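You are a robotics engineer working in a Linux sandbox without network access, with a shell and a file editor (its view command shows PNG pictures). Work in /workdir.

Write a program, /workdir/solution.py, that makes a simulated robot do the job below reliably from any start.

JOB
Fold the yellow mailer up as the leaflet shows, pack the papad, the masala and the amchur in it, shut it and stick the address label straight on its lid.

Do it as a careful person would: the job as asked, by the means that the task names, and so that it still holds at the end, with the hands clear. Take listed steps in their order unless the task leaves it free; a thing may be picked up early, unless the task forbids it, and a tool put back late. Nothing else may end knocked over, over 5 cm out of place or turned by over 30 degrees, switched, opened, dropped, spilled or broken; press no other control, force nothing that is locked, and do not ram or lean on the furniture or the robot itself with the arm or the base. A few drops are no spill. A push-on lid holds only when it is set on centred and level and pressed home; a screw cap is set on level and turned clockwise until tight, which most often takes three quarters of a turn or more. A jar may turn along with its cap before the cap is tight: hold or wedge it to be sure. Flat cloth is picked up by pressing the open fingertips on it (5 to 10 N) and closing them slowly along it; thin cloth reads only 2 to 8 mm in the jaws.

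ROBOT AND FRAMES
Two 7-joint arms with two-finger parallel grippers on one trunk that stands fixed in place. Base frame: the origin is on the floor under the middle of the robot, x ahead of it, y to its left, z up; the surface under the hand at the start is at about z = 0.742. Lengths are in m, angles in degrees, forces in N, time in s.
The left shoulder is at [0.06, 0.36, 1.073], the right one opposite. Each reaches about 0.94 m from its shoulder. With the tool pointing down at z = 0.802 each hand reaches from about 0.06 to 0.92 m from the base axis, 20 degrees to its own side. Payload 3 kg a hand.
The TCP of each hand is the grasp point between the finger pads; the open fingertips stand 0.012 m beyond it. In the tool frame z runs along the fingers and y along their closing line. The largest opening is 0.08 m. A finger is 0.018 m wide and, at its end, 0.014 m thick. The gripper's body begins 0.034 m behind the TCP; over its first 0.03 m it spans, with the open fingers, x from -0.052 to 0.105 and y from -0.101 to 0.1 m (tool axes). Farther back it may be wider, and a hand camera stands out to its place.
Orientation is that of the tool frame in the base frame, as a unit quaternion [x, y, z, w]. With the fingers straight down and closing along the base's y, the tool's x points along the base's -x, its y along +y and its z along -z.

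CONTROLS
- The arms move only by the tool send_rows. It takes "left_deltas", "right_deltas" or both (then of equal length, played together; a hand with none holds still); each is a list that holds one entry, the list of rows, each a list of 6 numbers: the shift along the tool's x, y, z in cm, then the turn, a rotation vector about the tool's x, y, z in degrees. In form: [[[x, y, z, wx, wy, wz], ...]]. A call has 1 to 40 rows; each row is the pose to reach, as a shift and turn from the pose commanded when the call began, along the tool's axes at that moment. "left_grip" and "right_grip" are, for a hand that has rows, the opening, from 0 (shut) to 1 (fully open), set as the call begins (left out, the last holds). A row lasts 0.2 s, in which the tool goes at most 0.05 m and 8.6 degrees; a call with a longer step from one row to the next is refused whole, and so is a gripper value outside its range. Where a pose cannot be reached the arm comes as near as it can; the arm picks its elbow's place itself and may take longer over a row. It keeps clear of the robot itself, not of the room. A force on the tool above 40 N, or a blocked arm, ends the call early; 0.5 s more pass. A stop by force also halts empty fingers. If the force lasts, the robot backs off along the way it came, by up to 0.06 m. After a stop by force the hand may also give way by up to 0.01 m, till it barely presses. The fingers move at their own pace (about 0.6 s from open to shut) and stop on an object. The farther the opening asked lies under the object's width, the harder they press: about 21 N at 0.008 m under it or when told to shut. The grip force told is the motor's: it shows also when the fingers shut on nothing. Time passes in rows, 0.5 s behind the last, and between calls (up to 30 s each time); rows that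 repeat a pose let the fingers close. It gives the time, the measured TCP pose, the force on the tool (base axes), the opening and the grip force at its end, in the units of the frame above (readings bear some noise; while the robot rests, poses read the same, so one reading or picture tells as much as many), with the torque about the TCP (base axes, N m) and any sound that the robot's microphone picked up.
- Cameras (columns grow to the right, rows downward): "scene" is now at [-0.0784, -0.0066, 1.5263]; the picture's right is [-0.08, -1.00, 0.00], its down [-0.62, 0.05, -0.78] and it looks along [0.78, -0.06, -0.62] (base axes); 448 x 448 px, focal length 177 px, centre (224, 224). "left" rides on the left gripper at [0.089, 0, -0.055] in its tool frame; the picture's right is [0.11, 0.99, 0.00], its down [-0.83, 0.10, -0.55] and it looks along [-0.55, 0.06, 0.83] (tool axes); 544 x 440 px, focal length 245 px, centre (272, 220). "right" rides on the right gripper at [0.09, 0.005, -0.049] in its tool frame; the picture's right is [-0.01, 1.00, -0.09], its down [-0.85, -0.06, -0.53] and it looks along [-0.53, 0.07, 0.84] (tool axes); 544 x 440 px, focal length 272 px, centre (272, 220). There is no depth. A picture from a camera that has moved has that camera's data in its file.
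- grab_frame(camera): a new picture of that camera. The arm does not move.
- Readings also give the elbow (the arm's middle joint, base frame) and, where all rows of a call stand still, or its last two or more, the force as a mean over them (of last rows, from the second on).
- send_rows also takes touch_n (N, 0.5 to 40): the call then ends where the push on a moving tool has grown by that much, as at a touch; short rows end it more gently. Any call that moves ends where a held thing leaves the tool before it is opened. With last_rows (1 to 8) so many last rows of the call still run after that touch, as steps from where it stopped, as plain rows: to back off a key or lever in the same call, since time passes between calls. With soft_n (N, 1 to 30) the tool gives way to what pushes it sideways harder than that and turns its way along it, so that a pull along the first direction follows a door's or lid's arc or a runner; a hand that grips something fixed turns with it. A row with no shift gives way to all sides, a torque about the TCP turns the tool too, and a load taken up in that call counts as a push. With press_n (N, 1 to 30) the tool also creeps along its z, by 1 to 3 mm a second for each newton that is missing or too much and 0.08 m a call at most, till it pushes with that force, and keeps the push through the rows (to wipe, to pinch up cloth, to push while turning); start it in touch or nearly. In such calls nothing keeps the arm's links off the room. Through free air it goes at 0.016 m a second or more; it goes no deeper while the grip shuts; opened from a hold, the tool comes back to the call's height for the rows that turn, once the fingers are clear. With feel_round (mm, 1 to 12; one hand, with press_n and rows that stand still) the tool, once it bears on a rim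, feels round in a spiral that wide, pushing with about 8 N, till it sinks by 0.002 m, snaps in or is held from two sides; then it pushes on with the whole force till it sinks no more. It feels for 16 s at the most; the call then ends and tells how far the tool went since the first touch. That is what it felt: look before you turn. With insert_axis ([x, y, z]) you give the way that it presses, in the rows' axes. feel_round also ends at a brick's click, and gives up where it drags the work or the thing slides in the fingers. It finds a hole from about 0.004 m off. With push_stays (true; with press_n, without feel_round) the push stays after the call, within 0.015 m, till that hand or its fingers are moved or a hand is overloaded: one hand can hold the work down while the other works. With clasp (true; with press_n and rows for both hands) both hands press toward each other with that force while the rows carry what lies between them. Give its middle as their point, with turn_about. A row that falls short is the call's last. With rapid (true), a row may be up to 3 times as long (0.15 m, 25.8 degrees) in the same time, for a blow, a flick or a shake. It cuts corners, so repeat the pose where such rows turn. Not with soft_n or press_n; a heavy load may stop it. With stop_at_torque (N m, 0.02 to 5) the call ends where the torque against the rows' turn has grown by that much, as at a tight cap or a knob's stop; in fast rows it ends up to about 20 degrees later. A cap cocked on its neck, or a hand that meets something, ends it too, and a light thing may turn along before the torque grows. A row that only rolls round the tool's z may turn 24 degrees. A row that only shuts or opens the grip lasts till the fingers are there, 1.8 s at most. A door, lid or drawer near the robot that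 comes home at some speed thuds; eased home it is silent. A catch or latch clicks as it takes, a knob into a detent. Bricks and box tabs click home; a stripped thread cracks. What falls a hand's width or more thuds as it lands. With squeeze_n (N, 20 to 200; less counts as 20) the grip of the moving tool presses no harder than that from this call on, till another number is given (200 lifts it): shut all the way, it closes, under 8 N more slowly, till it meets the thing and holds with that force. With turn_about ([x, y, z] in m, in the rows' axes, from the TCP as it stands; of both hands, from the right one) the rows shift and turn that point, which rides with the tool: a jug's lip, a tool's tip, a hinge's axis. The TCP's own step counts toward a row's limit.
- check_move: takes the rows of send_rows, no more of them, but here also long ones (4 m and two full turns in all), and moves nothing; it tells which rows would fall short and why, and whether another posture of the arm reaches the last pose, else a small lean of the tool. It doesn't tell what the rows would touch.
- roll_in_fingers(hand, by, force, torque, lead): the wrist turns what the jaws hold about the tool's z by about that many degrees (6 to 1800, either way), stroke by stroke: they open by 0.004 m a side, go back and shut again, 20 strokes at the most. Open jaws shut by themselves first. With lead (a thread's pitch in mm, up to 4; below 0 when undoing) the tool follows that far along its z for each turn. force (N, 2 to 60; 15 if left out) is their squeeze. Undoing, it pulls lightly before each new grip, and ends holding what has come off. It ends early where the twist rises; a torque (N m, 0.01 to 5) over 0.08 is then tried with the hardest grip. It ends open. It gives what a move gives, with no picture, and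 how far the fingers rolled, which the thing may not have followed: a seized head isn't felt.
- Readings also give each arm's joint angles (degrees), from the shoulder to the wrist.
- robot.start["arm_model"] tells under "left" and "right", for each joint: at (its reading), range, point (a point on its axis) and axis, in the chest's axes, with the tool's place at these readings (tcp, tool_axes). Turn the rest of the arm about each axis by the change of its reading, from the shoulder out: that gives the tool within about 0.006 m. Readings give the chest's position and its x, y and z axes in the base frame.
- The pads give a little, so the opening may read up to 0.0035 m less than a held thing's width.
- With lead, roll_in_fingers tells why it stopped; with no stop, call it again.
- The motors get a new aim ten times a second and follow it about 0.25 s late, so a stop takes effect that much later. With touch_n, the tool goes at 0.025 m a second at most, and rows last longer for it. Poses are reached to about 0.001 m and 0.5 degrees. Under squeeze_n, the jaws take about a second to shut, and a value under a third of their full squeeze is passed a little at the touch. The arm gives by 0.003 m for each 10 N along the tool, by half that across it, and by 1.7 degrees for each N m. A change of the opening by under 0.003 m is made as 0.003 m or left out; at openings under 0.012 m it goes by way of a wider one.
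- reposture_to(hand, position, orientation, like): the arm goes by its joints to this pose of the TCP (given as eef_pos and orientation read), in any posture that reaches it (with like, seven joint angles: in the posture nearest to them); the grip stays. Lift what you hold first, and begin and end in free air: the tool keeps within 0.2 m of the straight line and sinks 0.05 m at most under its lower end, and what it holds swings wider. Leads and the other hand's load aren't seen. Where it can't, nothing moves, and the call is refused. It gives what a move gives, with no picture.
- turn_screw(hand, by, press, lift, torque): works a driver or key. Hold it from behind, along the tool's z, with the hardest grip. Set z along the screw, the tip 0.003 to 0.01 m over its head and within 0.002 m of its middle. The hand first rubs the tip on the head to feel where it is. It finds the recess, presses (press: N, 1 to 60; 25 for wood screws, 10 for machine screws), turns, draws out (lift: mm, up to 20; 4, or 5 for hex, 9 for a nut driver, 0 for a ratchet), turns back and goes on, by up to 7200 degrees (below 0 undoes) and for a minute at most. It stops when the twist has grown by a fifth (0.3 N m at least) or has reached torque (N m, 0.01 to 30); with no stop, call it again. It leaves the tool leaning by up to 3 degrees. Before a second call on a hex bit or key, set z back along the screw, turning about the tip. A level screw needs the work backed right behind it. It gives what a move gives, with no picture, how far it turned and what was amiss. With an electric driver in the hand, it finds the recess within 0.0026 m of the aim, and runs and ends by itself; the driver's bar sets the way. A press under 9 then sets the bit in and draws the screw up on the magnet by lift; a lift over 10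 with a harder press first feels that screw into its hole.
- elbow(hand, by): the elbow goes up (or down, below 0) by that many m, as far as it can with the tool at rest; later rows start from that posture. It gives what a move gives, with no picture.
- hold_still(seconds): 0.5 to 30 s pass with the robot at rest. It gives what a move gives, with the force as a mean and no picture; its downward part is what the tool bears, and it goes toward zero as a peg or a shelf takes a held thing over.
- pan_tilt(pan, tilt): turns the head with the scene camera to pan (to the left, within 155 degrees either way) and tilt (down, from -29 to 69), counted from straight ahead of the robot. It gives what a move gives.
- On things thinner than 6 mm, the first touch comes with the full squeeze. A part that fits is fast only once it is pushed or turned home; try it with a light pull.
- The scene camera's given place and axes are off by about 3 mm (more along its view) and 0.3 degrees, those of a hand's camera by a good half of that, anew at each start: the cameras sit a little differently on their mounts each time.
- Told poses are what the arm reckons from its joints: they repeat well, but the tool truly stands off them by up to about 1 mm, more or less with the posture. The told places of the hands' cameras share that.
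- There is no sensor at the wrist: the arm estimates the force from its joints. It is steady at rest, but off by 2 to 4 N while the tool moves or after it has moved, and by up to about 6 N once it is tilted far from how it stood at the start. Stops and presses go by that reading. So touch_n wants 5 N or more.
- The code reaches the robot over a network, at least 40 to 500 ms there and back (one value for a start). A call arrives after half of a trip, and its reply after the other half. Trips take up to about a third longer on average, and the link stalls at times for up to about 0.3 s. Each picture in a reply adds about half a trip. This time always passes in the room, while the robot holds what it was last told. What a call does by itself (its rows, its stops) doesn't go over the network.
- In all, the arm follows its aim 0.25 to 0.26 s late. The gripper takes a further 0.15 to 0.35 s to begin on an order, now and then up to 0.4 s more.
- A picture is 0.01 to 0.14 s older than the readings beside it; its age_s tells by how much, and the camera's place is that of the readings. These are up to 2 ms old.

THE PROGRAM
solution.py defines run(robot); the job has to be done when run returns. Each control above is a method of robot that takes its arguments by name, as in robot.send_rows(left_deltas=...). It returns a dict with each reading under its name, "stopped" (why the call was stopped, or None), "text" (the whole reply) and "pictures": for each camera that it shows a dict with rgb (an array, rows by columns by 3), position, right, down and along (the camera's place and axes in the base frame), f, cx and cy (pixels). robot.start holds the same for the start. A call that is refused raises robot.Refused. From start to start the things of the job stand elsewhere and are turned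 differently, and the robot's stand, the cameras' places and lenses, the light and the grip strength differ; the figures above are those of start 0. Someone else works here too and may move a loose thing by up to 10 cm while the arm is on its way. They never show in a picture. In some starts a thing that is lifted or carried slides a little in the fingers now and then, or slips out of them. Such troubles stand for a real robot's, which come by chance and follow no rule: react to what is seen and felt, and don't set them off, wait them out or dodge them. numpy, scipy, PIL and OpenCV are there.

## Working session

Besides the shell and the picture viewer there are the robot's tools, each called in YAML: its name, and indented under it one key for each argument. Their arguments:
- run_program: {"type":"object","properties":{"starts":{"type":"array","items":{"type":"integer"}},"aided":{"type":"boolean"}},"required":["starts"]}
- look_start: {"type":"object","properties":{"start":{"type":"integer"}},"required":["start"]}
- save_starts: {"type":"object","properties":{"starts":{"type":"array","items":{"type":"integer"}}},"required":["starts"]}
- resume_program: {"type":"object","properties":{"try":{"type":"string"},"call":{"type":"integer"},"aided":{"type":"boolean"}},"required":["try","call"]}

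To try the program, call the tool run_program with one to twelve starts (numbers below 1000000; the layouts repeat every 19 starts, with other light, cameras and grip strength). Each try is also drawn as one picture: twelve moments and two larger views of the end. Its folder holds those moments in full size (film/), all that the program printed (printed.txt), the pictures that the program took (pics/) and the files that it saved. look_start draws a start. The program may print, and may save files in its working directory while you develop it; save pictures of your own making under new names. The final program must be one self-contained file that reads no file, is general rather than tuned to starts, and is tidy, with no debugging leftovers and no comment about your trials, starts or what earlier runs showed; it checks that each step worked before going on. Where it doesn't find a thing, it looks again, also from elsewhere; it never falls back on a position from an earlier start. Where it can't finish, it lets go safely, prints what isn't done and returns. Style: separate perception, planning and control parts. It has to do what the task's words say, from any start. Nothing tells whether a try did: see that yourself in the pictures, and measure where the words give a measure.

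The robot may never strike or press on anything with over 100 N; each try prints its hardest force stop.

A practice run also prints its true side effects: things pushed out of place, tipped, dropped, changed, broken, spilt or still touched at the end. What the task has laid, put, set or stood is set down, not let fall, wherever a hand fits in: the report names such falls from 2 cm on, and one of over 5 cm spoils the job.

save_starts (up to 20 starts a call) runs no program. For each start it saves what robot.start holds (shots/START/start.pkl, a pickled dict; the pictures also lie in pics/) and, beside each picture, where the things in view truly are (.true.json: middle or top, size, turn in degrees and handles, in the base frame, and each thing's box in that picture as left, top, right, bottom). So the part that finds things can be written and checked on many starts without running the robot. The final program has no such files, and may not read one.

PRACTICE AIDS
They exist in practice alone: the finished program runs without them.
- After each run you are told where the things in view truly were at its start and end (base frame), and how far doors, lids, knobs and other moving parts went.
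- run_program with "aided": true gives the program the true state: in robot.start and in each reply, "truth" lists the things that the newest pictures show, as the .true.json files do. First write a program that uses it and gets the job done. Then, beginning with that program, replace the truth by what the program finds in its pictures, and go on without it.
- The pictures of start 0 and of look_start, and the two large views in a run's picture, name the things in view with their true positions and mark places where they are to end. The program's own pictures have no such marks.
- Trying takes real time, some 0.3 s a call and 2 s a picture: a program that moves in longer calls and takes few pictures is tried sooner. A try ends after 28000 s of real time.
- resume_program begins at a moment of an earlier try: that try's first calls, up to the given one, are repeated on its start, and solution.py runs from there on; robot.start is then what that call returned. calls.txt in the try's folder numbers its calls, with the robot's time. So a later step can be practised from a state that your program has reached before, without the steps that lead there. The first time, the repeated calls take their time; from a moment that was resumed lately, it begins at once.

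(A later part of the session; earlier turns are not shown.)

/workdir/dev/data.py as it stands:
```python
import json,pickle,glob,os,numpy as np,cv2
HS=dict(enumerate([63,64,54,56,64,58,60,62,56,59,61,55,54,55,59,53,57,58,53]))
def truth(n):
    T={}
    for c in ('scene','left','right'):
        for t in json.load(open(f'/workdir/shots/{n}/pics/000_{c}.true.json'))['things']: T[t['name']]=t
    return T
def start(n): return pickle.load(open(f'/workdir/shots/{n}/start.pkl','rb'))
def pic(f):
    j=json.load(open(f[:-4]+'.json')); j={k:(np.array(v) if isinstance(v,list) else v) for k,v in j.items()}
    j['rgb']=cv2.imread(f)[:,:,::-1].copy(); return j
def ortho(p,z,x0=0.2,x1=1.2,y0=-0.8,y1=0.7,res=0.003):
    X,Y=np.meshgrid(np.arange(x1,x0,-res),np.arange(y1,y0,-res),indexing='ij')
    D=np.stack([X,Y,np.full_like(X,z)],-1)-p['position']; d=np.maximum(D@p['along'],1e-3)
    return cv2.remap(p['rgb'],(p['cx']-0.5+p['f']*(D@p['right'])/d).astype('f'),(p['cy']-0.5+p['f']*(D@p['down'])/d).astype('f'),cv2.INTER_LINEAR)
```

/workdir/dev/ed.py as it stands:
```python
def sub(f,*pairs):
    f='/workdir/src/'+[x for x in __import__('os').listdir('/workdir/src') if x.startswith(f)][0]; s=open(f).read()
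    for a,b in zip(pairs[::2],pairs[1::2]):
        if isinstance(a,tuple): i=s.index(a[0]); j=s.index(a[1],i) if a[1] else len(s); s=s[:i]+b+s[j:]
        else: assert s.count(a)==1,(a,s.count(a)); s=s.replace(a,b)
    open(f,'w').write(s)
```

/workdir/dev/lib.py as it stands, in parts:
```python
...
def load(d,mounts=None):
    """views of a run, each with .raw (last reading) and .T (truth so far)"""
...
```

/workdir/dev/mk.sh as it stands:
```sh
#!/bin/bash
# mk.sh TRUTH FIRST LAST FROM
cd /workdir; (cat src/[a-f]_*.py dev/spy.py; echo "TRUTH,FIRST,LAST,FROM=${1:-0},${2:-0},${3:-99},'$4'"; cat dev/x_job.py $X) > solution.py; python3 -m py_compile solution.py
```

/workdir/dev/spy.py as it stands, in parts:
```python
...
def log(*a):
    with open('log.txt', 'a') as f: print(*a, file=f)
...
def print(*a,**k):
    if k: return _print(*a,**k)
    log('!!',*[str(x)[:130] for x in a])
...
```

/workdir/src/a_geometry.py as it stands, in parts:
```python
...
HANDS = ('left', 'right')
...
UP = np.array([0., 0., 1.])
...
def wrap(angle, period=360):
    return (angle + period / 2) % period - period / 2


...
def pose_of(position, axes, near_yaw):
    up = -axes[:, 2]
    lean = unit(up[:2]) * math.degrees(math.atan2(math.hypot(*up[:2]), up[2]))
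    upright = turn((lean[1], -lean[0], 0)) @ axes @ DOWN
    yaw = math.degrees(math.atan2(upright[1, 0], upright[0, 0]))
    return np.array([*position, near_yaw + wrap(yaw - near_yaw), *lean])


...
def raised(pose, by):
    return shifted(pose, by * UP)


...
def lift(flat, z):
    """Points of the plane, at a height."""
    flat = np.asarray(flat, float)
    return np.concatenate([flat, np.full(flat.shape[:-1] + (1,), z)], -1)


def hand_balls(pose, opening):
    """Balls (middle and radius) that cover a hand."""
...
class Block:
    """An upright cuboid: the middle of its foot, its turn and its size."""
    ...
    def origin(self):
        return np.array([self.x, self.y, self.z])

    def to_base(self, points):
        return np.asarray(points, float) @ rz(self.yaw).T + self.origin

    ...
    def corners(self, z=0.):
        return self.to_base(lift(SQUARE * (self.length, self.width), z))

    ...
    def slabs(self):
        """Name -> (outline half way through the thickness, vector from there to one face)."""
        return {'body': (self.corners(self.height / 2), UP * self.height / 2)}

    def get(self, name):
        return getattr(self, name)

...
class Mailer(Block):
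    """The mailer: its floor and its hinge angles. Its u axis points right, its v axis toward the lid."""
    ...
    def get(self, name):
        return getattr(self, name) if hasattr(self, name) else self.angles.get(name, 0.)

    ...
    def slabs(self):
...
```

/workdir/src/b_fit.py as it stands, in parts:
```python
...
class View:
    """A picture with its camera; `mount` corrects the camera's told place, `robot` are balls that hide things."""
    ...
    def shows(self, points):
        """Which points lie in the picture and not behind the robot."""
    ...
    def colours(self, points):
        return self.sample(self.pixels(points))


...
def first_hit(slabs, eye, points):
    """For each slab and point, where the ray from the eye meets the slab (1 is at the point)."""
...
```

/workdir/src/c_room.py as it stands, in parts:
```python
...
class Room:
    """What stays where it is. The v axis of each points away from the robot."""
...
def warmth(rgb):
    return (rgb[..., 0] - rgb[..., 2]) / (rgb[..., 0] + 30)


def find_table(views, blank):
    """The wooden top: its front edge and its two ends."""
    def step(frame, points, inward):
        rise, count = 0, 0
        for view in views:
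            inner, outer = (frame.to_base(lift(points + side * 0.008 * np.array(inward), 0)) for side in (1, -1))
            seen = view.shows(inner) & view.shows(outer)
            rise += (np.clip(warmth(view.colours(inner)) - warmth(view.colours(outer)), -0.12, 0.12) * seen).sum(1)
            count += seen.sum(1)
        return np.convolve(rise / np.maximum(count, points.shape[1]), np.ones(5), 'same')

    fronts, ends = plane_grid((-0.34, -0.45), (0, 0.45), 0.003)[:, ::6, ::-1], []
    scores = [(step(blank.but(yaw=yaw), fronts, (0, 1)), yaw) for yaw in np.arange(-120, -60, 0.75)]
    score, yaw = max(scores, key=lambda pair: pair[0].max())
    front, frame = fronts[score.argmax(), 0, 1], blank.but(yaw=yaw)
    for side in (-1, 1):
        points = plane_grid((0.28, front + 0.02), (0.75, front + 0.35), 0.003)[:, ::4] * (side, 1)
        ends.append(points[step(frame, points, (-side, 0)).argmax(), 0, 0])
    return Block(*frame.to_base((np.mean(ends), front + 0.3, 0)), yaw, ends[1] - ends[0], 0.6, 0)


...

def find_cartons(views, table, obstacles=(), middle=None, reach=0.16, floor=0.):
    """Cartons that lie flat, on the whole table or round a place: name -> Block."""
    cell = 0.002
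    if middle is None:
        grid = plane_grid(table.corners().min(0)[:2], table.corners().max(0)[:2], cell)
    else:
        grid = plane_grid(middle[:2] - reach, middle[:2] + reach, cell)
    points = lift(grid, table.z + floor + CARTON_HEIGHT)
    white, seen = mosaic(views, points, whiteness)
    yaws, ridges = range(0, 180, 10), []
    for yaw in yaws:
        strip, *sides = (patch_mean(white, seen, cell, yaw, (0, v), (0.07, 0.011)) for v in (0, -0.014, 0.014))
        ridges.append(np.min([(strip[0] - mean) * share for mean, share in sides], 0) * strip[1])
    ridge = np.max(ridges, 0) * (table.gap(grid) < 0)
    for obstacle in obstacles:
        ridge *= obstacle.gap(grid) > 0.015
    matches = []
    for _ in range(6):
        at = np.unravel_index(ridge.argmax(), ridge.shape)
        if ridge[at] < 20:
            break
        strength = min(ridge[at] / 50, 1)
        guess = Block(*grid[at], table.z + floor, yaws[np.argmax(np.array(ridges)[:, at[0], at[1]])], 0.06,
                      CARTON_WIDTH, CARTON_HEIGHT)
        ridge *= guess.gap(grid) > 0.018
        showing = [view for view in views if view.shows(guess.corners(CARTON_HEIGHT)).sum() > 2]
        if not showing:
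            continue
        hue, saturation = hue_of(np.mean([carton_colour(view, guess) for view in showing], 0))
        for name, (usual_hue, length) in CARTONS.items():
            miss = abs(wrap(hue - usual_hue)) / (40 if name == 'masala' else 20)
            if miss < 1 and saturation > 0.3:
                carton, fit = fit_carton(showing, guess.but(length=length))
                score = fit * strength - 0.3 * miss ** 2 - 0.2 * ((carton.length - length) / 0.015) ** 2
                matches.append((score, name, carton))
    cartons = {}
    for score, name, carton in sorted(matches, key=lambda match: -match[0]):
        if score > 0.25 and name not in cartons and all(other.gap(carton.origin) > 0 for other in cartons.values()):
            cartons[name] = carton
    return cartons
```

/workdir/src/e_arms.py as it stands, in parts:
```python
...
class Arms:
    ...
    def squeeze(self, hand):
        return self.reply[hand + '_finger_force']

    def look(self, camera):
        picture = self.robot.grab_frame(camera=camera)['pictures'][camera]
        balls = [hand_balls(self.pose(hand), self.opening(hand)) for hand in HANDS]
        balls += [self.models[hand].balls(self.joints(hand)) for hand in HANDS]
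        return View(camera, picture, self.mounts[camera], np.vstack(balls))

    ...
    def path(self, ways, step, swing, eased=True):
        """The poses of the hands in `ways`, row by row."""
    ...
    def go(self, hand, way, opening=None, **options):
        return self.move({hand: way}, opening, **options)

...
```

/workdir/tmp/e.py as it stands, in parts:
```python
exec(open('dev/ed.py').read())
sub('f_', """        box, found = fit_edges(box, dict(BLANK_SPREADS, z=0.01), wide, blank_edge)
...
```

View /workdir/tmp/a.png

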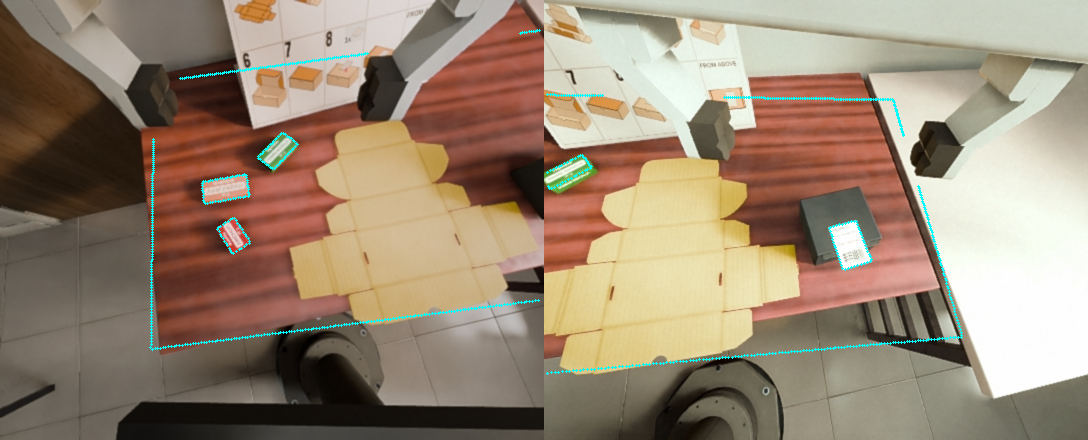

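```bash
cd /workdir && cat > tmp/tab1.py <<'P'
exec(open('/workdir/dev/lib.py').read())
G={}
for f in sorted(glob.glob('runs/07[2-9]_start*/state1.pkl')+glob.glob('runs/08*_start*/state1.pkl')):
    n=int(f.split('start')[1].split('/')[0]); S=pickle.load(open(f,'rb')); G.setdefault(n%19,{})[n]=[Block(**b) for b in S['room']]
for k in sorted(G):
    for j,nm in ((0,'table'),(1,'leaflet')):
        C=np.array([r[j].corners()[:,:2] for r in G[k].values()]); dev=np.linalg.norm(C-np.median(C,0),axis=-1).max(1)*1000
        if dev.max()>(18,45)[j]: print(k,nm,{n:(round(d),round(r[j].yaw)) for (n,r),d in zip(G[k].items(),dev)})
P
python3 tmp/tab1.py; sed -n '/^class Block/,/^class ArmModel/p' src/a_geometry.py | grep -n "def \|^class"; grep -n "def footprint" -A8 src/*.py
```

```text
0 table {38: (117, -98), 57: (3, -106), 76: (3, -106)}
4 table {4: (5, -78), 1011: (83, -73), 1087: (98, -83)}
13 table {13: (10, -100), 32: (11, -100), 70: (12, -100), 1058: (18, -100)}
16 table {35: (1, -88), 54: (20, -88), 73: (4, -88)}
17 table {36: (2, -104), 74: (1, -104), 1043: (23, -104), 1081: (3, -104)}
1:class Block:
12:    def origin(self):
15:    def to_base(self, points):
18:    def to_local(self, points):
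21:    def corners(self, z=0.):
24:    def gap(self, points):
29:    def slabs(self):
33:    def get(self, name):
36:    def but(self, **values):
41:class Mailer(Block):
45:    def get(self, name):
48:    def but(self, **values):
52:    def pattern(self):
60:        def band(u, low, high):
75:            def add(name, parent, hinge, shape, t=1):
85:    def carried_by(self, name):
89:    def slabs(self):
```

```bash
cd /workdir && python3 - <<'P'
exec(open('dev/ed.py').read())
sub('c_',('''    """The wooden top''','''        return np.convolve'''),'''    """The wooden top: its front edge and its two ends. The blank may hide parts of them."""
    def step(frame, points, inward):
        inner, outer = (frame.to_base(lift(points + side * 0.008 * np.array(inward), 0)) for side in (1, -1))
        bare = np.isinf(first_hit(blank.slabs().values(), blank.origin + UP, inner).min(0))
        rise, count = 0, 0
        for view in views:
            seen = bare & view.shows(inner) & view.shows(outer)
            rise += (np.clip(warmth(view.colours(inner)) - warmth(view.colours(outer)), -0.2, 0.2) * seen).sum(1)
            count += seen.sum(1)
''')
P
cat > tmp/tab2.py <<'P'
exec(open('/workdir/dev/lib.py').read())
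G={}; k=int(sys.argv[1]); F={int(f.split('start')[1].split('/')[0]):f for f in sorted(glob.glob('runs/07[2-9]_start*/state1.pkl')+glob.glob('runs/08*_start*/state1.pkl'))}
for n,f in F.items():
    if n%19%2!=k: continue
    S=pickle.load(open(f,'rb')); d=os.path.dirname(f); R=[json.loads(l) for _,l in zip(range(8),open(d+'/raw.jsonl'))]; last=[r for r in R[:5] if 'left_eef_pos' in r][-1]
    balls=np.vstack([hand_balls(pose_of(np.array(last[h+'_eef_pos']),Rotation.from_quat(last[h+'_orientation']).as_matrix(),0),0.08) for h in HANDS])
    V=[View(c,pic(glob.glob(d+f'/pics/00[3-9]_{c}.png')[0]),S['mounts'][c],balls) for c in HANDS]
    G.setdefault(n%19,{})[n]=find_table(V,Mailer(**S['box']))
for k in sorted(G):
    C=np.array([r.corners()[:,:2] for r in G[k].values()]); dev=np.linalg.norm(C-np.median(C,0),axis=-1).max(1)*1000
    print(k,' '.join(f'{n}:{d:.0f},{r.yaw:.0f},{r.length:.2f}' for (n,r),d in zip(G[k].items(),dev)))
P
export OMP_NUM_THREADS=1; time (python3 tmp/tab2.py 0 > tmp/o1.txt & python3 tmp/tab2.py 1 > tmp/o2.txt; wait); cat tmp/o1.txt tmp/o2.txt
```

```text
0 38:18,-98,1.02 57:1,-98,1.00 76:1,-98,1.00
2 2:3,-82,1.02 21:16,-82,1.00 78:0,-82,1.02
4 4:0,-78,1.00 1011:6,-78,1.00 1087:12,-78,1.02
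6 25:7,-79,1.01 44:7,-80,1.00
8 27:2,-82,1.00 46:2,-82,1.00
10 29:14,-102,1.00 67:14,-103,1.02
12 31:2,-86,1.02 50:16,-86,1.00 69:2,-86,1.02 1095:1,-86,1.02
14 33:0,-80,1.00 71:4,-80,1.00 1078:18,-80,1.02
16 35:1,-88,1.00 54:4,-88,1.00 73:0,-88,1.00
18 37:2,-103,1.00 56:3,-103,1.00 75:1,-103,1.00 1063:12,-102,1.00
1 39:3,-87,1.00 58:1,-87,1.00 77:18,-87,1.02
3 22:1,-77,1.00 41:4,-77,1.00 79:18,-77,1.02
5 43:0,-101,1.00
7 26:5,-80,1.00 7:5,-81,1.00
9 28:0,-103,1.00
11 30:2,-100,1.00 68:2,-100,1.00
13 13:3,-100,1.00 32:1,-100,1.00 70:20,-100,1.02 1058:1,-100,1.00
15 34:2,-103,1.02 72:2,-103,1.02
17 36:11,-103,1.00 74:3,-104,1.00 1043:24,-104,1.02 1081:3,-104,1.00
real	0m27.523s
user	0m47.577s
sys	0m0.174s
```

```bash
cd /workdir && cat > tmp/car1.py <<'P'
exec(open('/workdir/dev/lib.py').read())
import inspect
src=open('src/c_room.py').read(); src=src[src.index('def find_cartons'):].replace("matches.append((score, name, carton))","carton.info=f'{name[0]} s{score:.2f} fit{fit:.2f} ridge{strength*50:.0f} hue{wrap(hue):.0f} sat{saturation:.2f} L{carton.length*1000:.0f}'; carton.score=score; matches.append((score, name, carton))"); exec(src)
k=int(sys.argv[1]); F={int(f.split('start')[1].split('/')[0]):f for f in sorted(glob.glob('runs/07[2-9]_start*/state1.pkl')+glob.glob('runs/08*_start*/state1.pkl'))}
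for n,f in list(F.items())[k::2]:
    S=pickle.load(open(f,'rb')); d=os.path.dirname(f); R=[json.loads(l) for _,l in zip(range(8),open(d+'/raw.jsonl'))]; last=[r for r in R[:5] if 'left_eef_pos' in r][-1]
    balls=np.vstack([hand_balls(pose_of(np.array(last[h+'_eef_pos']),Rotation.from_quat(last[h+'_orientation']).as_matrix(),0),0.08) for h in HANDS])
    V=[View(c,pic(glob.glob(d+f'/pics/00[3-9]_{c}.png')[0]),S['mounts'][c],balls) for c in HANDS]; room=Room(*[Block(**b) for b in S['room']])
    C=find_cartons(V,room.table,(room.leaflet,room.feeder)); T=truth(n%19)
    if len(C)<3 or min(c.score for c in C.values())<0.55 or any(np.linalg.norm(c.origin[:2]-T[k]['centre'][:2])>0.006 for k,c in C.items() if k in T): print(n,[c.info for c in C.values()])
P
export OMP_NUM_THREADS=1; (python3 tmp/car1.py 0 > tmp/o1.txt & python3 tmp/car1.py 1 > tmp/o2.txt; wait); cat tmp/o1.txt tmp/o2.txt; grep -A8 "^== 14" runs/088_start1087/log.txt | cut -c1-100; python3 - <<'P'
import json
last=None
for l in open('/workdir/runs/088_start1087/raw.jsonl'):
    r=json.loads(l)
    for t in r.get('truth',[]):
        if t['name']=='amchur':
            p=[round(x,2) for x in t['centre']]
            if p!=last: print(r['n'],r['where'][:1],p)
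            last=p
P
```

```text
43 ['p s0.94 fit0.96 ridge50 hue30 sat0.85 L89', 'm s0.72 fit0.79 ridge50 hue135 sat0.68 L69', 'a s0.41 fit0.44 ridge50 hue2 sat0.83 L62']
1087 ['a s0.82 fit0.83 ridge50 hue3 sat0.70 L60', 'm s0.52 fit0.60 ridge50 hue101 sat0.48 L79']
== 14 @426 t=867 pack
[430] ready -0.6,0.1,-0.4 q0.78 lr=83/90 li=97/90 rr=80/90 ri=99/90
!! While trying to pack the amchur: the amchur is no longer there
[446] watch -1.0,0.7,-0.6 q0.77 lr=83/90 li=97/90 rr=80/90 ri=99/90
[450] ready -0.6,0.2,-0.5 q0.78 lr=83/90 li=97/90 rr=80/90 ri=99/90
[465] pack -1.2,0.3,-0.6 q0.78 lr=83/90 li=97/90
[474] watch -1.1,0.8,-0.6 q0.76 lr=83/90 li=97/90 rr=80/90 ri=99/90
== 15 @474 t=941 fold_wing
[479] ready -0.8,-0.1,-0.4 q0.79 lr=83/90 li=97/90 rr=80/90 ri=99/90
1 ['__init__+2'] [0.48, 0.31, 0.75]
78 ['park+2'] [0.48, 0.31, 0.78]
79 ['set_down+2'] [0.53, 0.44, 0.75]
437 ['take+5'] [0.61, 0.4, 0.75]
462 ['pack+6'] [0.46, 0.25, 0.85]
466 ['pack+10'] [0.57, 0.09, 0.77]
467 ['pack+13'] [0.57, 0.1, 0.76]
468 ['let_go+2'] [0.57, 0.1, 0.75]
```

```bash
cd /workdir && sed -e 's/list(F.items())\[k::2\]/[(1087,F[1087])]/' -e 's/carton.score=score;/carton.score=score; print(carton.origin.round(3),carton.info);/' tmp/car1.py | sed 's/; exec(src)/; src=src.replace("        for name, (usual","        print(guess.origin.round(3),round(strength*50),hue,saturation)\\n        for name, (usual"); exec(src)/' > tmp/car2.py; OMP_NUM_THREADS=1 python3 tmp/car2.py 0
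```

```text
[0.659 0.221 0.736] 50 101.314224 0.4829329
[0.658 0.219 0.736] m s0.52 fit0.60 ridge50 hue101 sat0.48 L79
[0.473 0.305 0.736] 50 3.4257069 0.7037044
[0.477 0.307 0.736] a s0.82 fit0.83 ridge50 hue3 sat0.70 L60
[ 0.415 -0.527  0.736] 50 33.998783 0.2821994
[ 0.417 -0.475  0.736] 50 33.286697 0.2212779
[ 0.415 -0.435  0.736] 45 31.676092 0.23128392
[0.689 0.181 0.736] 42 48.0079 0.4548624
1087 ['a s0.82 fit0.83 ridge50 hue3 sat0.70 L60', 'm s0.52 fit0.60 ridge50 hue101 sat0.48 L79']
```

```bash
cd /workdir && sed -i 's/    for _ in range(6):/    for _ in range(10):/' src/c_room.py; export OMP_NUM_THREADS=1; python3 tmp/car2.py 0 | tail -8; (python3 tmp/car1.py 0 > tmp/o1.txt & python3 tmp/car1.py 1 > tmp/o2.txt; wait); cat tmp/o1.txt tmp/o2.txt; python3 dev/calls.py 088_1063 512 526 rj | cut -c1-150; sed -n '/^def side_opening/,/^def lock_pose/p' src/d_1folds.py
```

```text
[0.573 0.327 0.736] p s0.56 fit0.89 ridge40 hue16 sat0.39 L93
[0.571 0.342 0.736] a s0.44 fit0.64 ridge40 hue16 sat0.39 L62
[ 0.461 -0.513  0.736] 34 20.362652 0.25588804
[0.625 0.257 0.736] 33 66.12221 0.474084
[ 0.819 -0.133  0.736] 30 15.114396 0.45093986
[ 0.811 -0.132  0.736] p s-0.03 fit0.15 ridge30 hue15 sat0.45 L88
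[ 0.819 -0.128  0.736] a s0.03 fit0.13 ridge30 hue15 sat0.45 L57
1087 ['a s0.82 fit0.83 ridge50 hue3 sat0.70 L60', 'p s0.56 fit0.89 ridge40 hue16 sat0.39 L93', 'm s0.52 fit0.60 ridge50 hue101 sat0.48 L79']
43 ['p s0.94 fit0.96 ridge50 hue30 sat0.85 L89', 'm s0.72 fit0.79 ridge50 hue135 sat0.68 L69', 'a s0.41 fit0.44 ridge50 hue2 sat0.83 L62']
1087 ['a s0.82 fit0.83 ridge50 hue3 sat0.70 L60', 'p s0.56 fit0.89 ridge40 hue16 sat0.39 L93', 'm s0.52 fit0.60 ridge50 hue101 sat0.48 L79']
L/2 82.1 W/2 53.1 H 53.8
512 reposture+5 r:465.1,-337.9,198.2 F2,1,-2 w79.7/0 j27,-38,-107,158,-123,-23,-59 b=91 f=89 llw=91 lo=90 lt=87 l=89 rlw=91 ro=90 rt=94
513 take_label+16 r:468.0,-288.1,78.0 F1,2,-1 w28.2/0 j40,-74,-127,151,-134,4,-71
514 take_label+18 r:468.5,-288.9,83.9 F1,1,-3 w0.3/36 j40,-73,-126,151,-133,3,-70
515 take_label+19 r:468.0,-288.4,228.0 F0,-1,-1 w0.3/36 j30,-36,-98,158,-114,-21,-57
519 withdraw+6 r:468.4,-288.2,262.4 F-0,1,-0 w0.3/36 j22,-30,-87,154,-119,-27,-44
520 withdraw+6 r:468.4,-287.9,262.4 F-1,2,-0 w0.3/36 j22,-30,-87,154,-119,-27,-44
521 withdraw+11 r:468.4,-288.2,262.4 F0,1,0 w0.3/36 j22,-30,-87,154,-119,-27,-44
522 withdraw+11 r:315.9,-149.9,263.6 F2,-1,0 w0.3/36 j-37,-5,29,129,-164,-33,76
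523 withdraw+11 r:313.2,-148.1,262.7 F2,-0,0 w0.3/36 j-37,-5,30,129,-164,-33,77
524 withdraw+11 r:311.4,-146.5,261.7 F1,1,-1 w0.3/36 j-37,-5,30,129,-165,-32,79
525 withdraw+11 r:309.2,-144.7,260.5 F1,2,-2 w0.3/36 j-43,-4,37,128,-165,-33,79
526 withdraw+11 r:307.2,-142.9,259.5 F2,1,-2 w0.3/36 j-47,-5,41,128,-165,-32,80
def side_opening(box):
    """The jaws while a side wall is rolled: the outer finger has to come down outside the wall."""
    return max(0.044, box.height - 0.013)


def side_pose(box, hand, hinge, outer=0, curl=0, overlap=0., bite=0., lean=-1):
    """The inner finger at the free edge of a side panel whose outer wall stands at `outer`, its inner wall at
    `curl` to that. The finger first pushes with its back, then with its end, and at last pulls with its pad."""
    s, slope, radius, pad = SIGN[hand], outer + curl, box.height - 0.002, side_opening(box) / 2
    c, sine = cs(slope)
    if slope <= 90 - lean:
        offset = (0, s * (pad + FINGER), -overlap)
    elif slope <= 180 - lean:
        radius, offset = radius - overlap, (0, s * (pad + FINGER), 0)
    else:
        radius, offset = radius - overlap - FINGER, (0, s * pad, 0)
    u, z = (np.array([hinge - bite, CARD / 2]) + box.height * np.array(cs(outer)) + RIM * np.array(cs(outer + curl / 2))
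            + CARD / 2 * np.array([sine, -c]) + radius * np.array([c, sine]))
    return at(box, (s * u, SIDE_V, z), 0, (s * lean, 0), offset)


def side_strokes(box, hand, hinge):
    """Raises the inner panel, then the outer wall under it, and rolls the inner panel over into the box."""
    strokes = [
        [(0, 0, 0, .003, -1), (0, 2, 0, .003, -1), (0, 6, 0, .003, -1), (0, 25, .001, .003, -1),
         (0, 40, .002, .0025, -1), (0, 56, .004, .0015, 14), (0, 78, .013, 0, 16)],
        [(45, 76, .013, 0, 14)], [(90, 76, .013, 0, 8)], [(90, 90, .011, 0, 0)], [(90, 115, .007, 0, 0)],
        [(90, 140, -.002, 0, 0)]]
    strokes = [before[-1:] + stroke for before, stroke in zip([[]] + strokes, strokes)]
    return [[side_pose(box, hand, hinge, *values) for values in between(stroke, (1 / 6, 1 / 9))] for stroke in strokes]


def corner_pose(box, hand, outer, gap=0.):
    """The outer finger against the top of a side wall that stands half open, the inner finger above its inner panel."""
    (c, sine), s = cs(outer), SIGN[hand]
    return at(box, (s * (box.length / 2 + box.height * c + CARD / 2 + gap), SIDE_V, box.height * sine), 0,
              (s * min(30, 104 - outer), 0), (0, -s * side_opening(box) / 2, -0.007))


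def righting_way(box, hand):
    """Pushes a side wall upright again that has been rolled over but has sprung back."""
    rest = box.get(hand + '_outer')
    first = corner_pose(box, hand, rest, 0.008)
    return [raised(first, 0.07), first] + [corner_pose(box, hand, outer) for outer in np.linspace(rest + 5, 87, 6)]


def lock_pose(box, hand, u, z, lean=0):
```

```bash
cd /workdir && cat > tmp/rp1.py <<'P'
import json,glob,os
for d in sorted(glob.glob('runs/074_*')+glob.glob('runs/08[028]_*')):
    if not os.path.exists(d+'/state20.pkl'): continue
    R=[json.loads(l) for l in open(d+'/raw.jsonl')]; o=[]; gaps=0
    for a,b in zip(R,R[1:]):
        w=' '.join(b['where'])
        if b['n']-a['n']>1 and ('label' in w or 'label' in ' '.join(a['where'])):
            gaps+=1; o.append(f"{b['n']-a['n']-1} refused after {a['where'][-1]} {[round(x) for x in a['right_joint angles']]} -> {b['call'][:4]} {[round(x) for x in b['right_joint angles']]}")
    if gaps: print(d[5:],int(d.split('start')[1])%19,*o,sep='\n   ')
P
python3 tmp/rp1.py; python3 dev/calls.py 088_1063 508 512 rj | cut -c1-110; python3 dev/calls.py 088_1063 527 540 rj | cut -c1-110
```

```text
074_start28
   9
   1 refused after take_label+19 [-45, 11, 18, 126, -134, 17, -130] -> repo [-62, 11, 43, 123, -80, 43, -76]
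074_start32
   13
   1 refused after take_label+25 [-17, 53, 65, 75, -46, 85, -20] -> repo [2, 30, 38, 98, -70, 51, -87]
074_start34
   15
   3 refused after take_label+19 [-87, -44, 102, 148, 117, -11, 49] -> send [-84, -33, 96, 147, 114, -20, 43]
   1 refused after withdraw+14 [17, -12, 1, 137, -1, 59, -46] -> repo [-2, -21, 38, 150, -62, 38, -75]
074_start38
   0
   1 refused after take_label+19 [-57, 16, 39, 123, -130, 19, -141] -> repo [-58, 16, 50, 119, -79, 46, -76]
074_start39
   1
   1 refused after take_label+19 [-32, 16, 31, 122, -129, 18, -140] -> repo [-35, 15, 42, 118, -77, 45, -73]
074_start4
   4
   2 refused after take_label+19 [32, -18, -33, 155, 140, 15, 110] -> repo [7, -25, -8, 159, 106, 24, 72]
074_start50
   12
   1 refused after take_label+19 [-15, 10, 20, 128, -125, 20, -136] -> repo [-32, 12, 45, 122, -74, 45, -73]
   1 refused after take_label+25 [-91, 35, 115, 139, -34, 67, -13] -> repo [-84, 32, 126, 148, -77, 65, -70]
074_start54
   16
   1 refused after take_label+19 [-30, 17, 32, 121, -127, 19, -142] -> repo [-34, 18, 47, 116, -78, 48, -72]
074_start56
   18
   3 refused after take_label+19 [31, -36, -99, 157, -114, -21, -56] -> send [23, -30, -87, 154, -120, -27, -43]
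082_start57
   0
   1 refused after take_label+19 [-56, 16, 39, 123, -130, 19, -141] -> repo [-58, 16, 50, 119, -79, 46, -76]
082_start58
   1
   1 refused after take_label+19 [-30, 16, 30, 122, -129, 18, -139] -> repo [-32, 15, 40, 118, -77, 45, -72]
082_start73
   16
   1 refused after take_label+19 [-30, 17, 32, 121, -128, 18, -141] -> repo [-35, 18, 47, 116, -78, 47, -72]
082_start74
   17
   1 refused after take_label+19 [-75, -41, 66, 166, 108, 14, 22] -> repo [-97, -18, 54, 134, 28, 82, -10]
   1 refused after take_label+21 [-97, -18, 54, 134, 28, 82, -10] -> repo [-132, -4, 98, 118, 4, 98, -24]
082_start75
   18
   1 refused after take_label+19 [30, -36, -99, 158, -113, -21, -58] -> repo [-37, -30, 18, 158, -31, 45, -62]
   1 refused after take_label+21 [-37, -30, 18, 158, -31, 45, -62] -> repo [-75, -21, 55, 134, -11, 78, -68]
   1 refused after take_label+21 [-75, -21, 55, 134, -11, 78, -68] -> send [-75, -21, 55, 134, -11, 78, -68]
082_start76
   0
   1 refused after take_label+19 [-57, 17, 40, 123, -131, 19, -141] -> repo [-58, 16, 50, 119, -79, 45, -76]
082_start77
   1
   1 refused after take_label+19 [-31, 16, 30, 122, -129, 18, -140] -> repo [-34, 15, 42, 118, -77, 45, -73]
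082_start78
   2
   1 refused after take_label+19 [-20, 6, 12, 134, -128, 21, -130] -> repo [-41, 5, 40, 128, -70, 44, -76]
088_start1011
   4
   2 refused after take_label+19 [30, -18, -30, 156, 138, 16, 112] -> repo [6, -25, -8, 159, 103, 26, 75]
088_start1043
   17
   1 refused after take_label+19 [-75, -43, 66, 166, 108, 15, 23] -> repo [-98, -18, 55, 133, 27, 83, -10]
   1 refused after take_label+21 [-98, -18, 55, 133, 27, 83, -10] -> repo [-133, -4, 99, 118, 3, 98, -24]
   1 refused after take_label+25 [-96, 36, 120, 141, -33, 68, -14] -> repo [-84, 36, 128, 149, -74, 69, -73]
088_start1058
   13
   1 refused after take_label+25 [-17, 50, 62, 78, -43, 83, -20] -> repo [5, 27, 35, 100, -68, 49, -87]
088_start1063
   18
   3 refused after take_label+19 [30, -36, -98, 158, -114, -21, -57] -> send [22, -30, -87, 154, -119, -27, -44]
088_start1081
   17
   1 refused after take_label+19 [-76, -44, 67, 166, 108, 17, -156] -> repo [-89, -18, 48, 135, 25, 79, -96]
   2 refused after take_label+21 [-89, -18, 48, 135, 25, 79, -96] -> send [-89, -18, 48, 135, 25, 79, -96]
088_start1087
   4
   2 refused after take_label+19 [32, -18, -33, 155, 140, 15, 110] -> repo [8, -25, -10, 158, 105, 25, 73]
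088_start70
   13
   1 refused after take_label+25 [-16, 53, 63, 73, -46, 85, -20] -> repo [2, 30, 38, 98, -70, 51, -87]
088_start79
   3
   1 refused after lay_label+17 [56, 0, -3, 143, -100, 37, -137] -> repo [42, -6, 5, 135, -44, 55, -85]
L/2 82.1 W/2 53.1 H 53.8
509 take_label+4 r:469.6,-264.1,181.8 F1,-0,-1 w79.7/0 j-133,31,107,148,-42,58,-15 b=91 f=89 llw=91 lo=90 lt=8
511 take_label+13 r:470.1,-264.4,242.7 F-0,-0,-1 w79.7/0 j-139,37,117,144,-40,68,-16 rlw=91 ro=90
512 reposture+5 r:465.1,-337.9,198.2 F2,1,-2 w79.7/0 j27,-38,-107,158,-123,-23,-59
L/2 82.1 W/2 53.1 H 53.8
527 withdraw+11 r:305.9,-141.8,259.5 F3,0,-0 w0.3/36 j-49,-4,44,128,-165,-32,80 b=91 f=89 llw=91 lo=90 lt=87 l
528 withdraw+11 r:303.3,-139.8,258.1 F-1,0,-1 w0.3/36 j-57,-5,52,128,-165,-32,81
529 withdraw+11 r:302.2,-139.8,257.1 F0,0,-2 w0.3/36 j-58,-5,53,128,-165,-32,82
530 withdraw+11 r:300.8,-137.9,256.4 F2,1,-2 w0.3/36 j-65,-5,61,128,-165,-33,82
532 reposture+5 r:244.3,-75.7,308.3 F2,1,-2 w0.3/36 j-19,-22,24,148,-113,7,50
533 reposture+5 r:180.0,-28.2,270.3 F-1,1,1 w0.3/36 j7,3,11,120,-3,61,-51
534 reposture+5 r:20.3,-19.6,215.6 F1,-0,-2 w0.3/36 j18,5,14,134,-130,20,51
535 lay_label+5 r:20.1,-20.0,215.6 F2,0,-0 w0.3/36 j18,5,14,134,-130,20,52
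536 lay_label+6 r:19.1,-15.3,105.7 F0,1,-0 w0.3/36 j14,21,20,132,-143,33,63
540 lay_label+11 r:20.6,-24.3,69.1 F3,1,-0 w0.3/36 j14,26,20,133,-146,38,66 lbe=90 rfe=89 ri=86 tf=90
```

```bash
cd /workdir && sed -n 549,554p runs/088_start1011/calls.txt | cut -c1-150; cat > tmp/x2.py <<'P'
MODE='A'
def custom(job):
    grip=job.arms.aim['right']; k={}
    if MODE=='B': job.go('right',grip,0.013,hold=1); job.go('right',grip,0.004,hold=1)
    if MODE=='C': k=dict(squeeze_n=20)
    with contextlib.suppress(Failed): job.go('right',[raised(grip,z) for z in (0,0.002,0.006)],0,hold=2,**k)
    job.go('right',raised(grip,0.1),0,step=0.015); job.arms.look('right')
    log(MODE,job.robot.T['address label']['centre'],job.arms.squeeze('right'))
P
X=tmp/x2.py dev/mk.sh 0 0 99; python3 - <<'P'
import json
for l in open('/workdir/runs/088_start1011/raw.jsonl'):
    r=json.loads(l)
    if 550<=r['n']<=552: print(r['n'],r['where'],r['time'])
P
```

```text
549 1097.5 s send_rows
550 1101.8 s reposture_to
551 1104.3 s send_rows
552 1105.8 s send_rows
553 1108.7 s send_rows
554 1111.5 s reposture_to
550 ['reposture+5', 'take_label+15'] 1101.8
551 ['take_label+16'] 1104.3
552 ['take_label+18'] 1105.8
```

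resume_program:
  try: "088_start1011"
  call: 551
  aided: true

```text
start 1011: the program ran to its end; ended at 1110 s after 4 calls; force stops 6, the hardest at 55 N; side effects: parcel label is still touched; picture: runs/089_start1011/film.png
truly, at the start (base frame, m): yellow mailer middle [0.449, -0.037, 0.738], turned -79.0 degrees; papad middle [0.577, 0.329, 0.745], turned -80.0 degrees; yellow mailer inside top [0.454, -0.036, 0.739], turned -79.0 degrees; masala middle [0.659, 0.22, 0.747], turned -43.0 degrees; amchur middle [0.477, 0.308, 0.747], turned 34.0 degrees; address label middle [0.526, -0.348, 0.812], turned -70.0 degrees; yellow mailer right back ear middle [0.555, -0.135, 0.738], turned to 0.0 degrees (shut 90.0, open 0.0); yellow mailer right outer wall middle [0.474, -0.163, 0.738], turned to -0.0 degrees (shut 90.0, open 0.0); yellow mailer back wall middle [0.534, -0.02, 0.738], turned to -0.0 degrees (shut 90.0, open 0.0); yellow mailer right wall top middle [0.481, -0.198, 0.738], turned to -0.0 degrees (shut 90.0, open 0.0); yellow mailer right lid wing middle [0.639, -0.111, 0.738], turned to 0.0 degrees (shut 90.0, open 0.0); yellow mailer right inner wall middle [0.487, -0.232, 0.738], turned to -0.0 degrees (shut 90.0, open 0.0); yellow mailer right front ear middle [0.389, -0.168, 0.738], turned to -0.0 degrees (shut 90.0, open 0.0); yellow mailer lid middle [0.617, -0.004, 0.738], turned to -0.0 degrees (shut 90.0, open 0.0); yellow mailer front wall middle [0.365, -0.053, 0.738], turned to -0.0 degrees (shut 90.0, open 0.0); label feeder middle [0.569, -0.333, 0.774], turned -70.0 degrees
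truly, at the end (base frame, m): yellow mailer middle [0.457, -0.078, 0.791], turned -77.0 degrees; papad middle [0.659, 0.431, 0.745], turned -72.0 degrees; yellow mailer inside top [0.459, -0.077, 0.787], turned -77.0 degrees; masala middle [0.712, 0.309, 0.747], turned -27.0 degrees; amchur middle [0.53, 0.44, 0.747], turned -73.0 degrees; address label middle [0.521, -0.35, 0.898], turned -71.0 degrees; label feeder middle [0.568, -0.333, 0.774], turned -70.0 degrees; yellow mailer right wall top middle [0.535, -0.207, 0.799], turned to 41.9 degrees (shut 90.0, open 0.0); yellow mailer right outer wall middle [0.506, -0.19, 0.795], turned to 42.6 degrees (shut 90.0, open 0.0); yellow mailer right inner wall middle [0.543, -0.176, 0.801], turned to 73.6 degrees (shut 90.0, open 0.0); yellow mailer left inner wall middle [0.5, 0.059, 0.803], turned to 57.6 degrees (shut 90.0, open 0.0); yellow mailer left outer wall middle [0.451, 0.044, 0.795], turned to 43.7 degrees (shut 90.0, open 0.0); yellow mailer right lid wing middle [0.601, -0.156, 0.757], turned to -0.0 degrees (shut 90.0, open 0.0); yellow mailer left lid wing middle [0.551, 0.057, 0.757], turned to -1.4 degrees (shut 90.0, open 0.0); yellow mailer left back ear middle [0.472, 0.027, 0.761], turned to 78.7 degrees (shut 90.0, open 0.0); yellow mailer front wall middle [0.479, -0.072, 0.853], turned to 85.4 degrees (shut 90.0, open 0.0)
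truly, parts that move: yellow mailer right back ear turns from 90 (shut) to 0 (open) degrees: 0 at the start, -6.8 to 136.8 on the way, 80.6 at the end; yellow mailer right outer wall turns from 90 (shut) to 0 (open) degrees: -0 at the start, -1.2 to 90.7 on the way, 42.6 at the end; yellow mailer back wall turns from 90 (shut) to 0 (open) degrees: -0 at the start, -0 to 90.6 on the way, 81.3 at the end; yellow mailer right wall top turns from 90 (shut) to 0 (open) degrees: -0 at the start, -0.1 to 76.3 on the way, 41.9 at the end; yellow mailer right lid wing turns from 90 (shut) to 0 (open) degrees: 0 at the start, 0 to 0 on the way, -0 at the end; yellow mailer right inner wall turns from 90 (shut) to 0 (open) degrees: -0 at the start, -0 to 134.4 on the way, 73.6 at the end; yellow mailer right front ear turns from 90 (shut) to 0 (open) degrees: -0 at the start, -13.9 to 138.1 on the way, 81.6 at the end; yellow mailer lid turns from 90 (shut) to 0 (open) degrees: -0 at the start, -0 to 57.4 on the way, 21.7 at the end
```

```bash
cd /workdir && cat src/[a-z]_*.py > solution.py && wc -l solution.py src/*.py && python3 -c "import ast;ast.parse(open('solution.py').read())" && awk 'length>120{print FILENAME": "FNR": "length}' src/*.py | head; ls runs | tail -5
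```

```text
  2255 solution.py
   265 src/a_geometry.py
   294 src/b_fit.py
   191 src/c_room.py
   249 src/d_1folds.py
   253 src/d_2layout.py
   163 src/d_3pack.py
   166 src/e_arms.py
   659 src/f_job.py
    15 src/g_run.py
  4510 total
src/b_fit.py: 116: 121
src/b_fit.py: 214: 127
src/b_fit.py: 235: 128
src/b_fit.py: 241: 121
src/b_fit.py: 252: 123
src/b_fit.py: 260: 123
src/b_fit.py: 261: 129
src/b_fit.py: 270: 121
src/c_room.py: 116: 129
src/c_room.py: 139: 123
088_start1087
088_start1095
088_start70
088_start79
089_start1011
```

```bash
cd /workdir && cat > tmp/unused.py <<'E'
import ast,re,collections
src=open('solution.py').read()
t=ast.parse(src)
names=collections.Counter(re.findall(r'[A-Za-z_][A-Za-z_0-9]*',src))
for n in ast.walk(t):
    if isinstance(n,(ast.FunctionDef,ast.ClassDef)) and names[n.name]<2 and not n.name.startswith('__'): print('unused def',n.name,n.lineno)
for n in t.body:
    if isinstance(n,ast.Assign):
        for x in ast.walk(n.targets[0]):
            if isinstance(x,ast.Name) and names[x.id]<2: print('unused const',x.id,n.lineno)
    if isinstance(n,(ast.Import,ast.ImportFrom)):
        for a in n.names:
            if names[(a.asname or a.name).split('.')[0]]<2: print('unused import',a.name)
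for f in ast.walk(t):
    if isinstance(f,ast.FunctionDef):
        st={x.id for x in ast.walk(f) if isinstance(x,ast.Name) and isinstance(x.ctx,ast.Store)}
        ld={x.id for x in ast.walk(f) if isinstance(x,ast.Name) and isinstance(x.ctx,ast.Load)}
        u=[s for s in st-ld if not s.startswith('_')]
        a=[x.arg for x in f.args.args if x.arg not in ld and x.arg not in('self','cls')]
        if u or a: print(f.name,f.lineno,u,a)
E
python3 tmp/unused.py; grep -n -i -E "trial|start [0-9]|run 0|debug|truth|open\(|imwrite|pickle|earlier run|TODO|XXX" solution.py | head -20; grep -n "print(" solution.py
```

```text
unused def run 2243
blank_edge 453 [] ['view']
any_edge 505 [] ['view']
label_edge 645 [] ['view']
2210:                print(f'While trying to {title}: {error}')
2250:        print('The mailer is folded, packed, shut and labelled.')
2255:        print('Not done:', '; '.join(title for title, *_ in steps))
```

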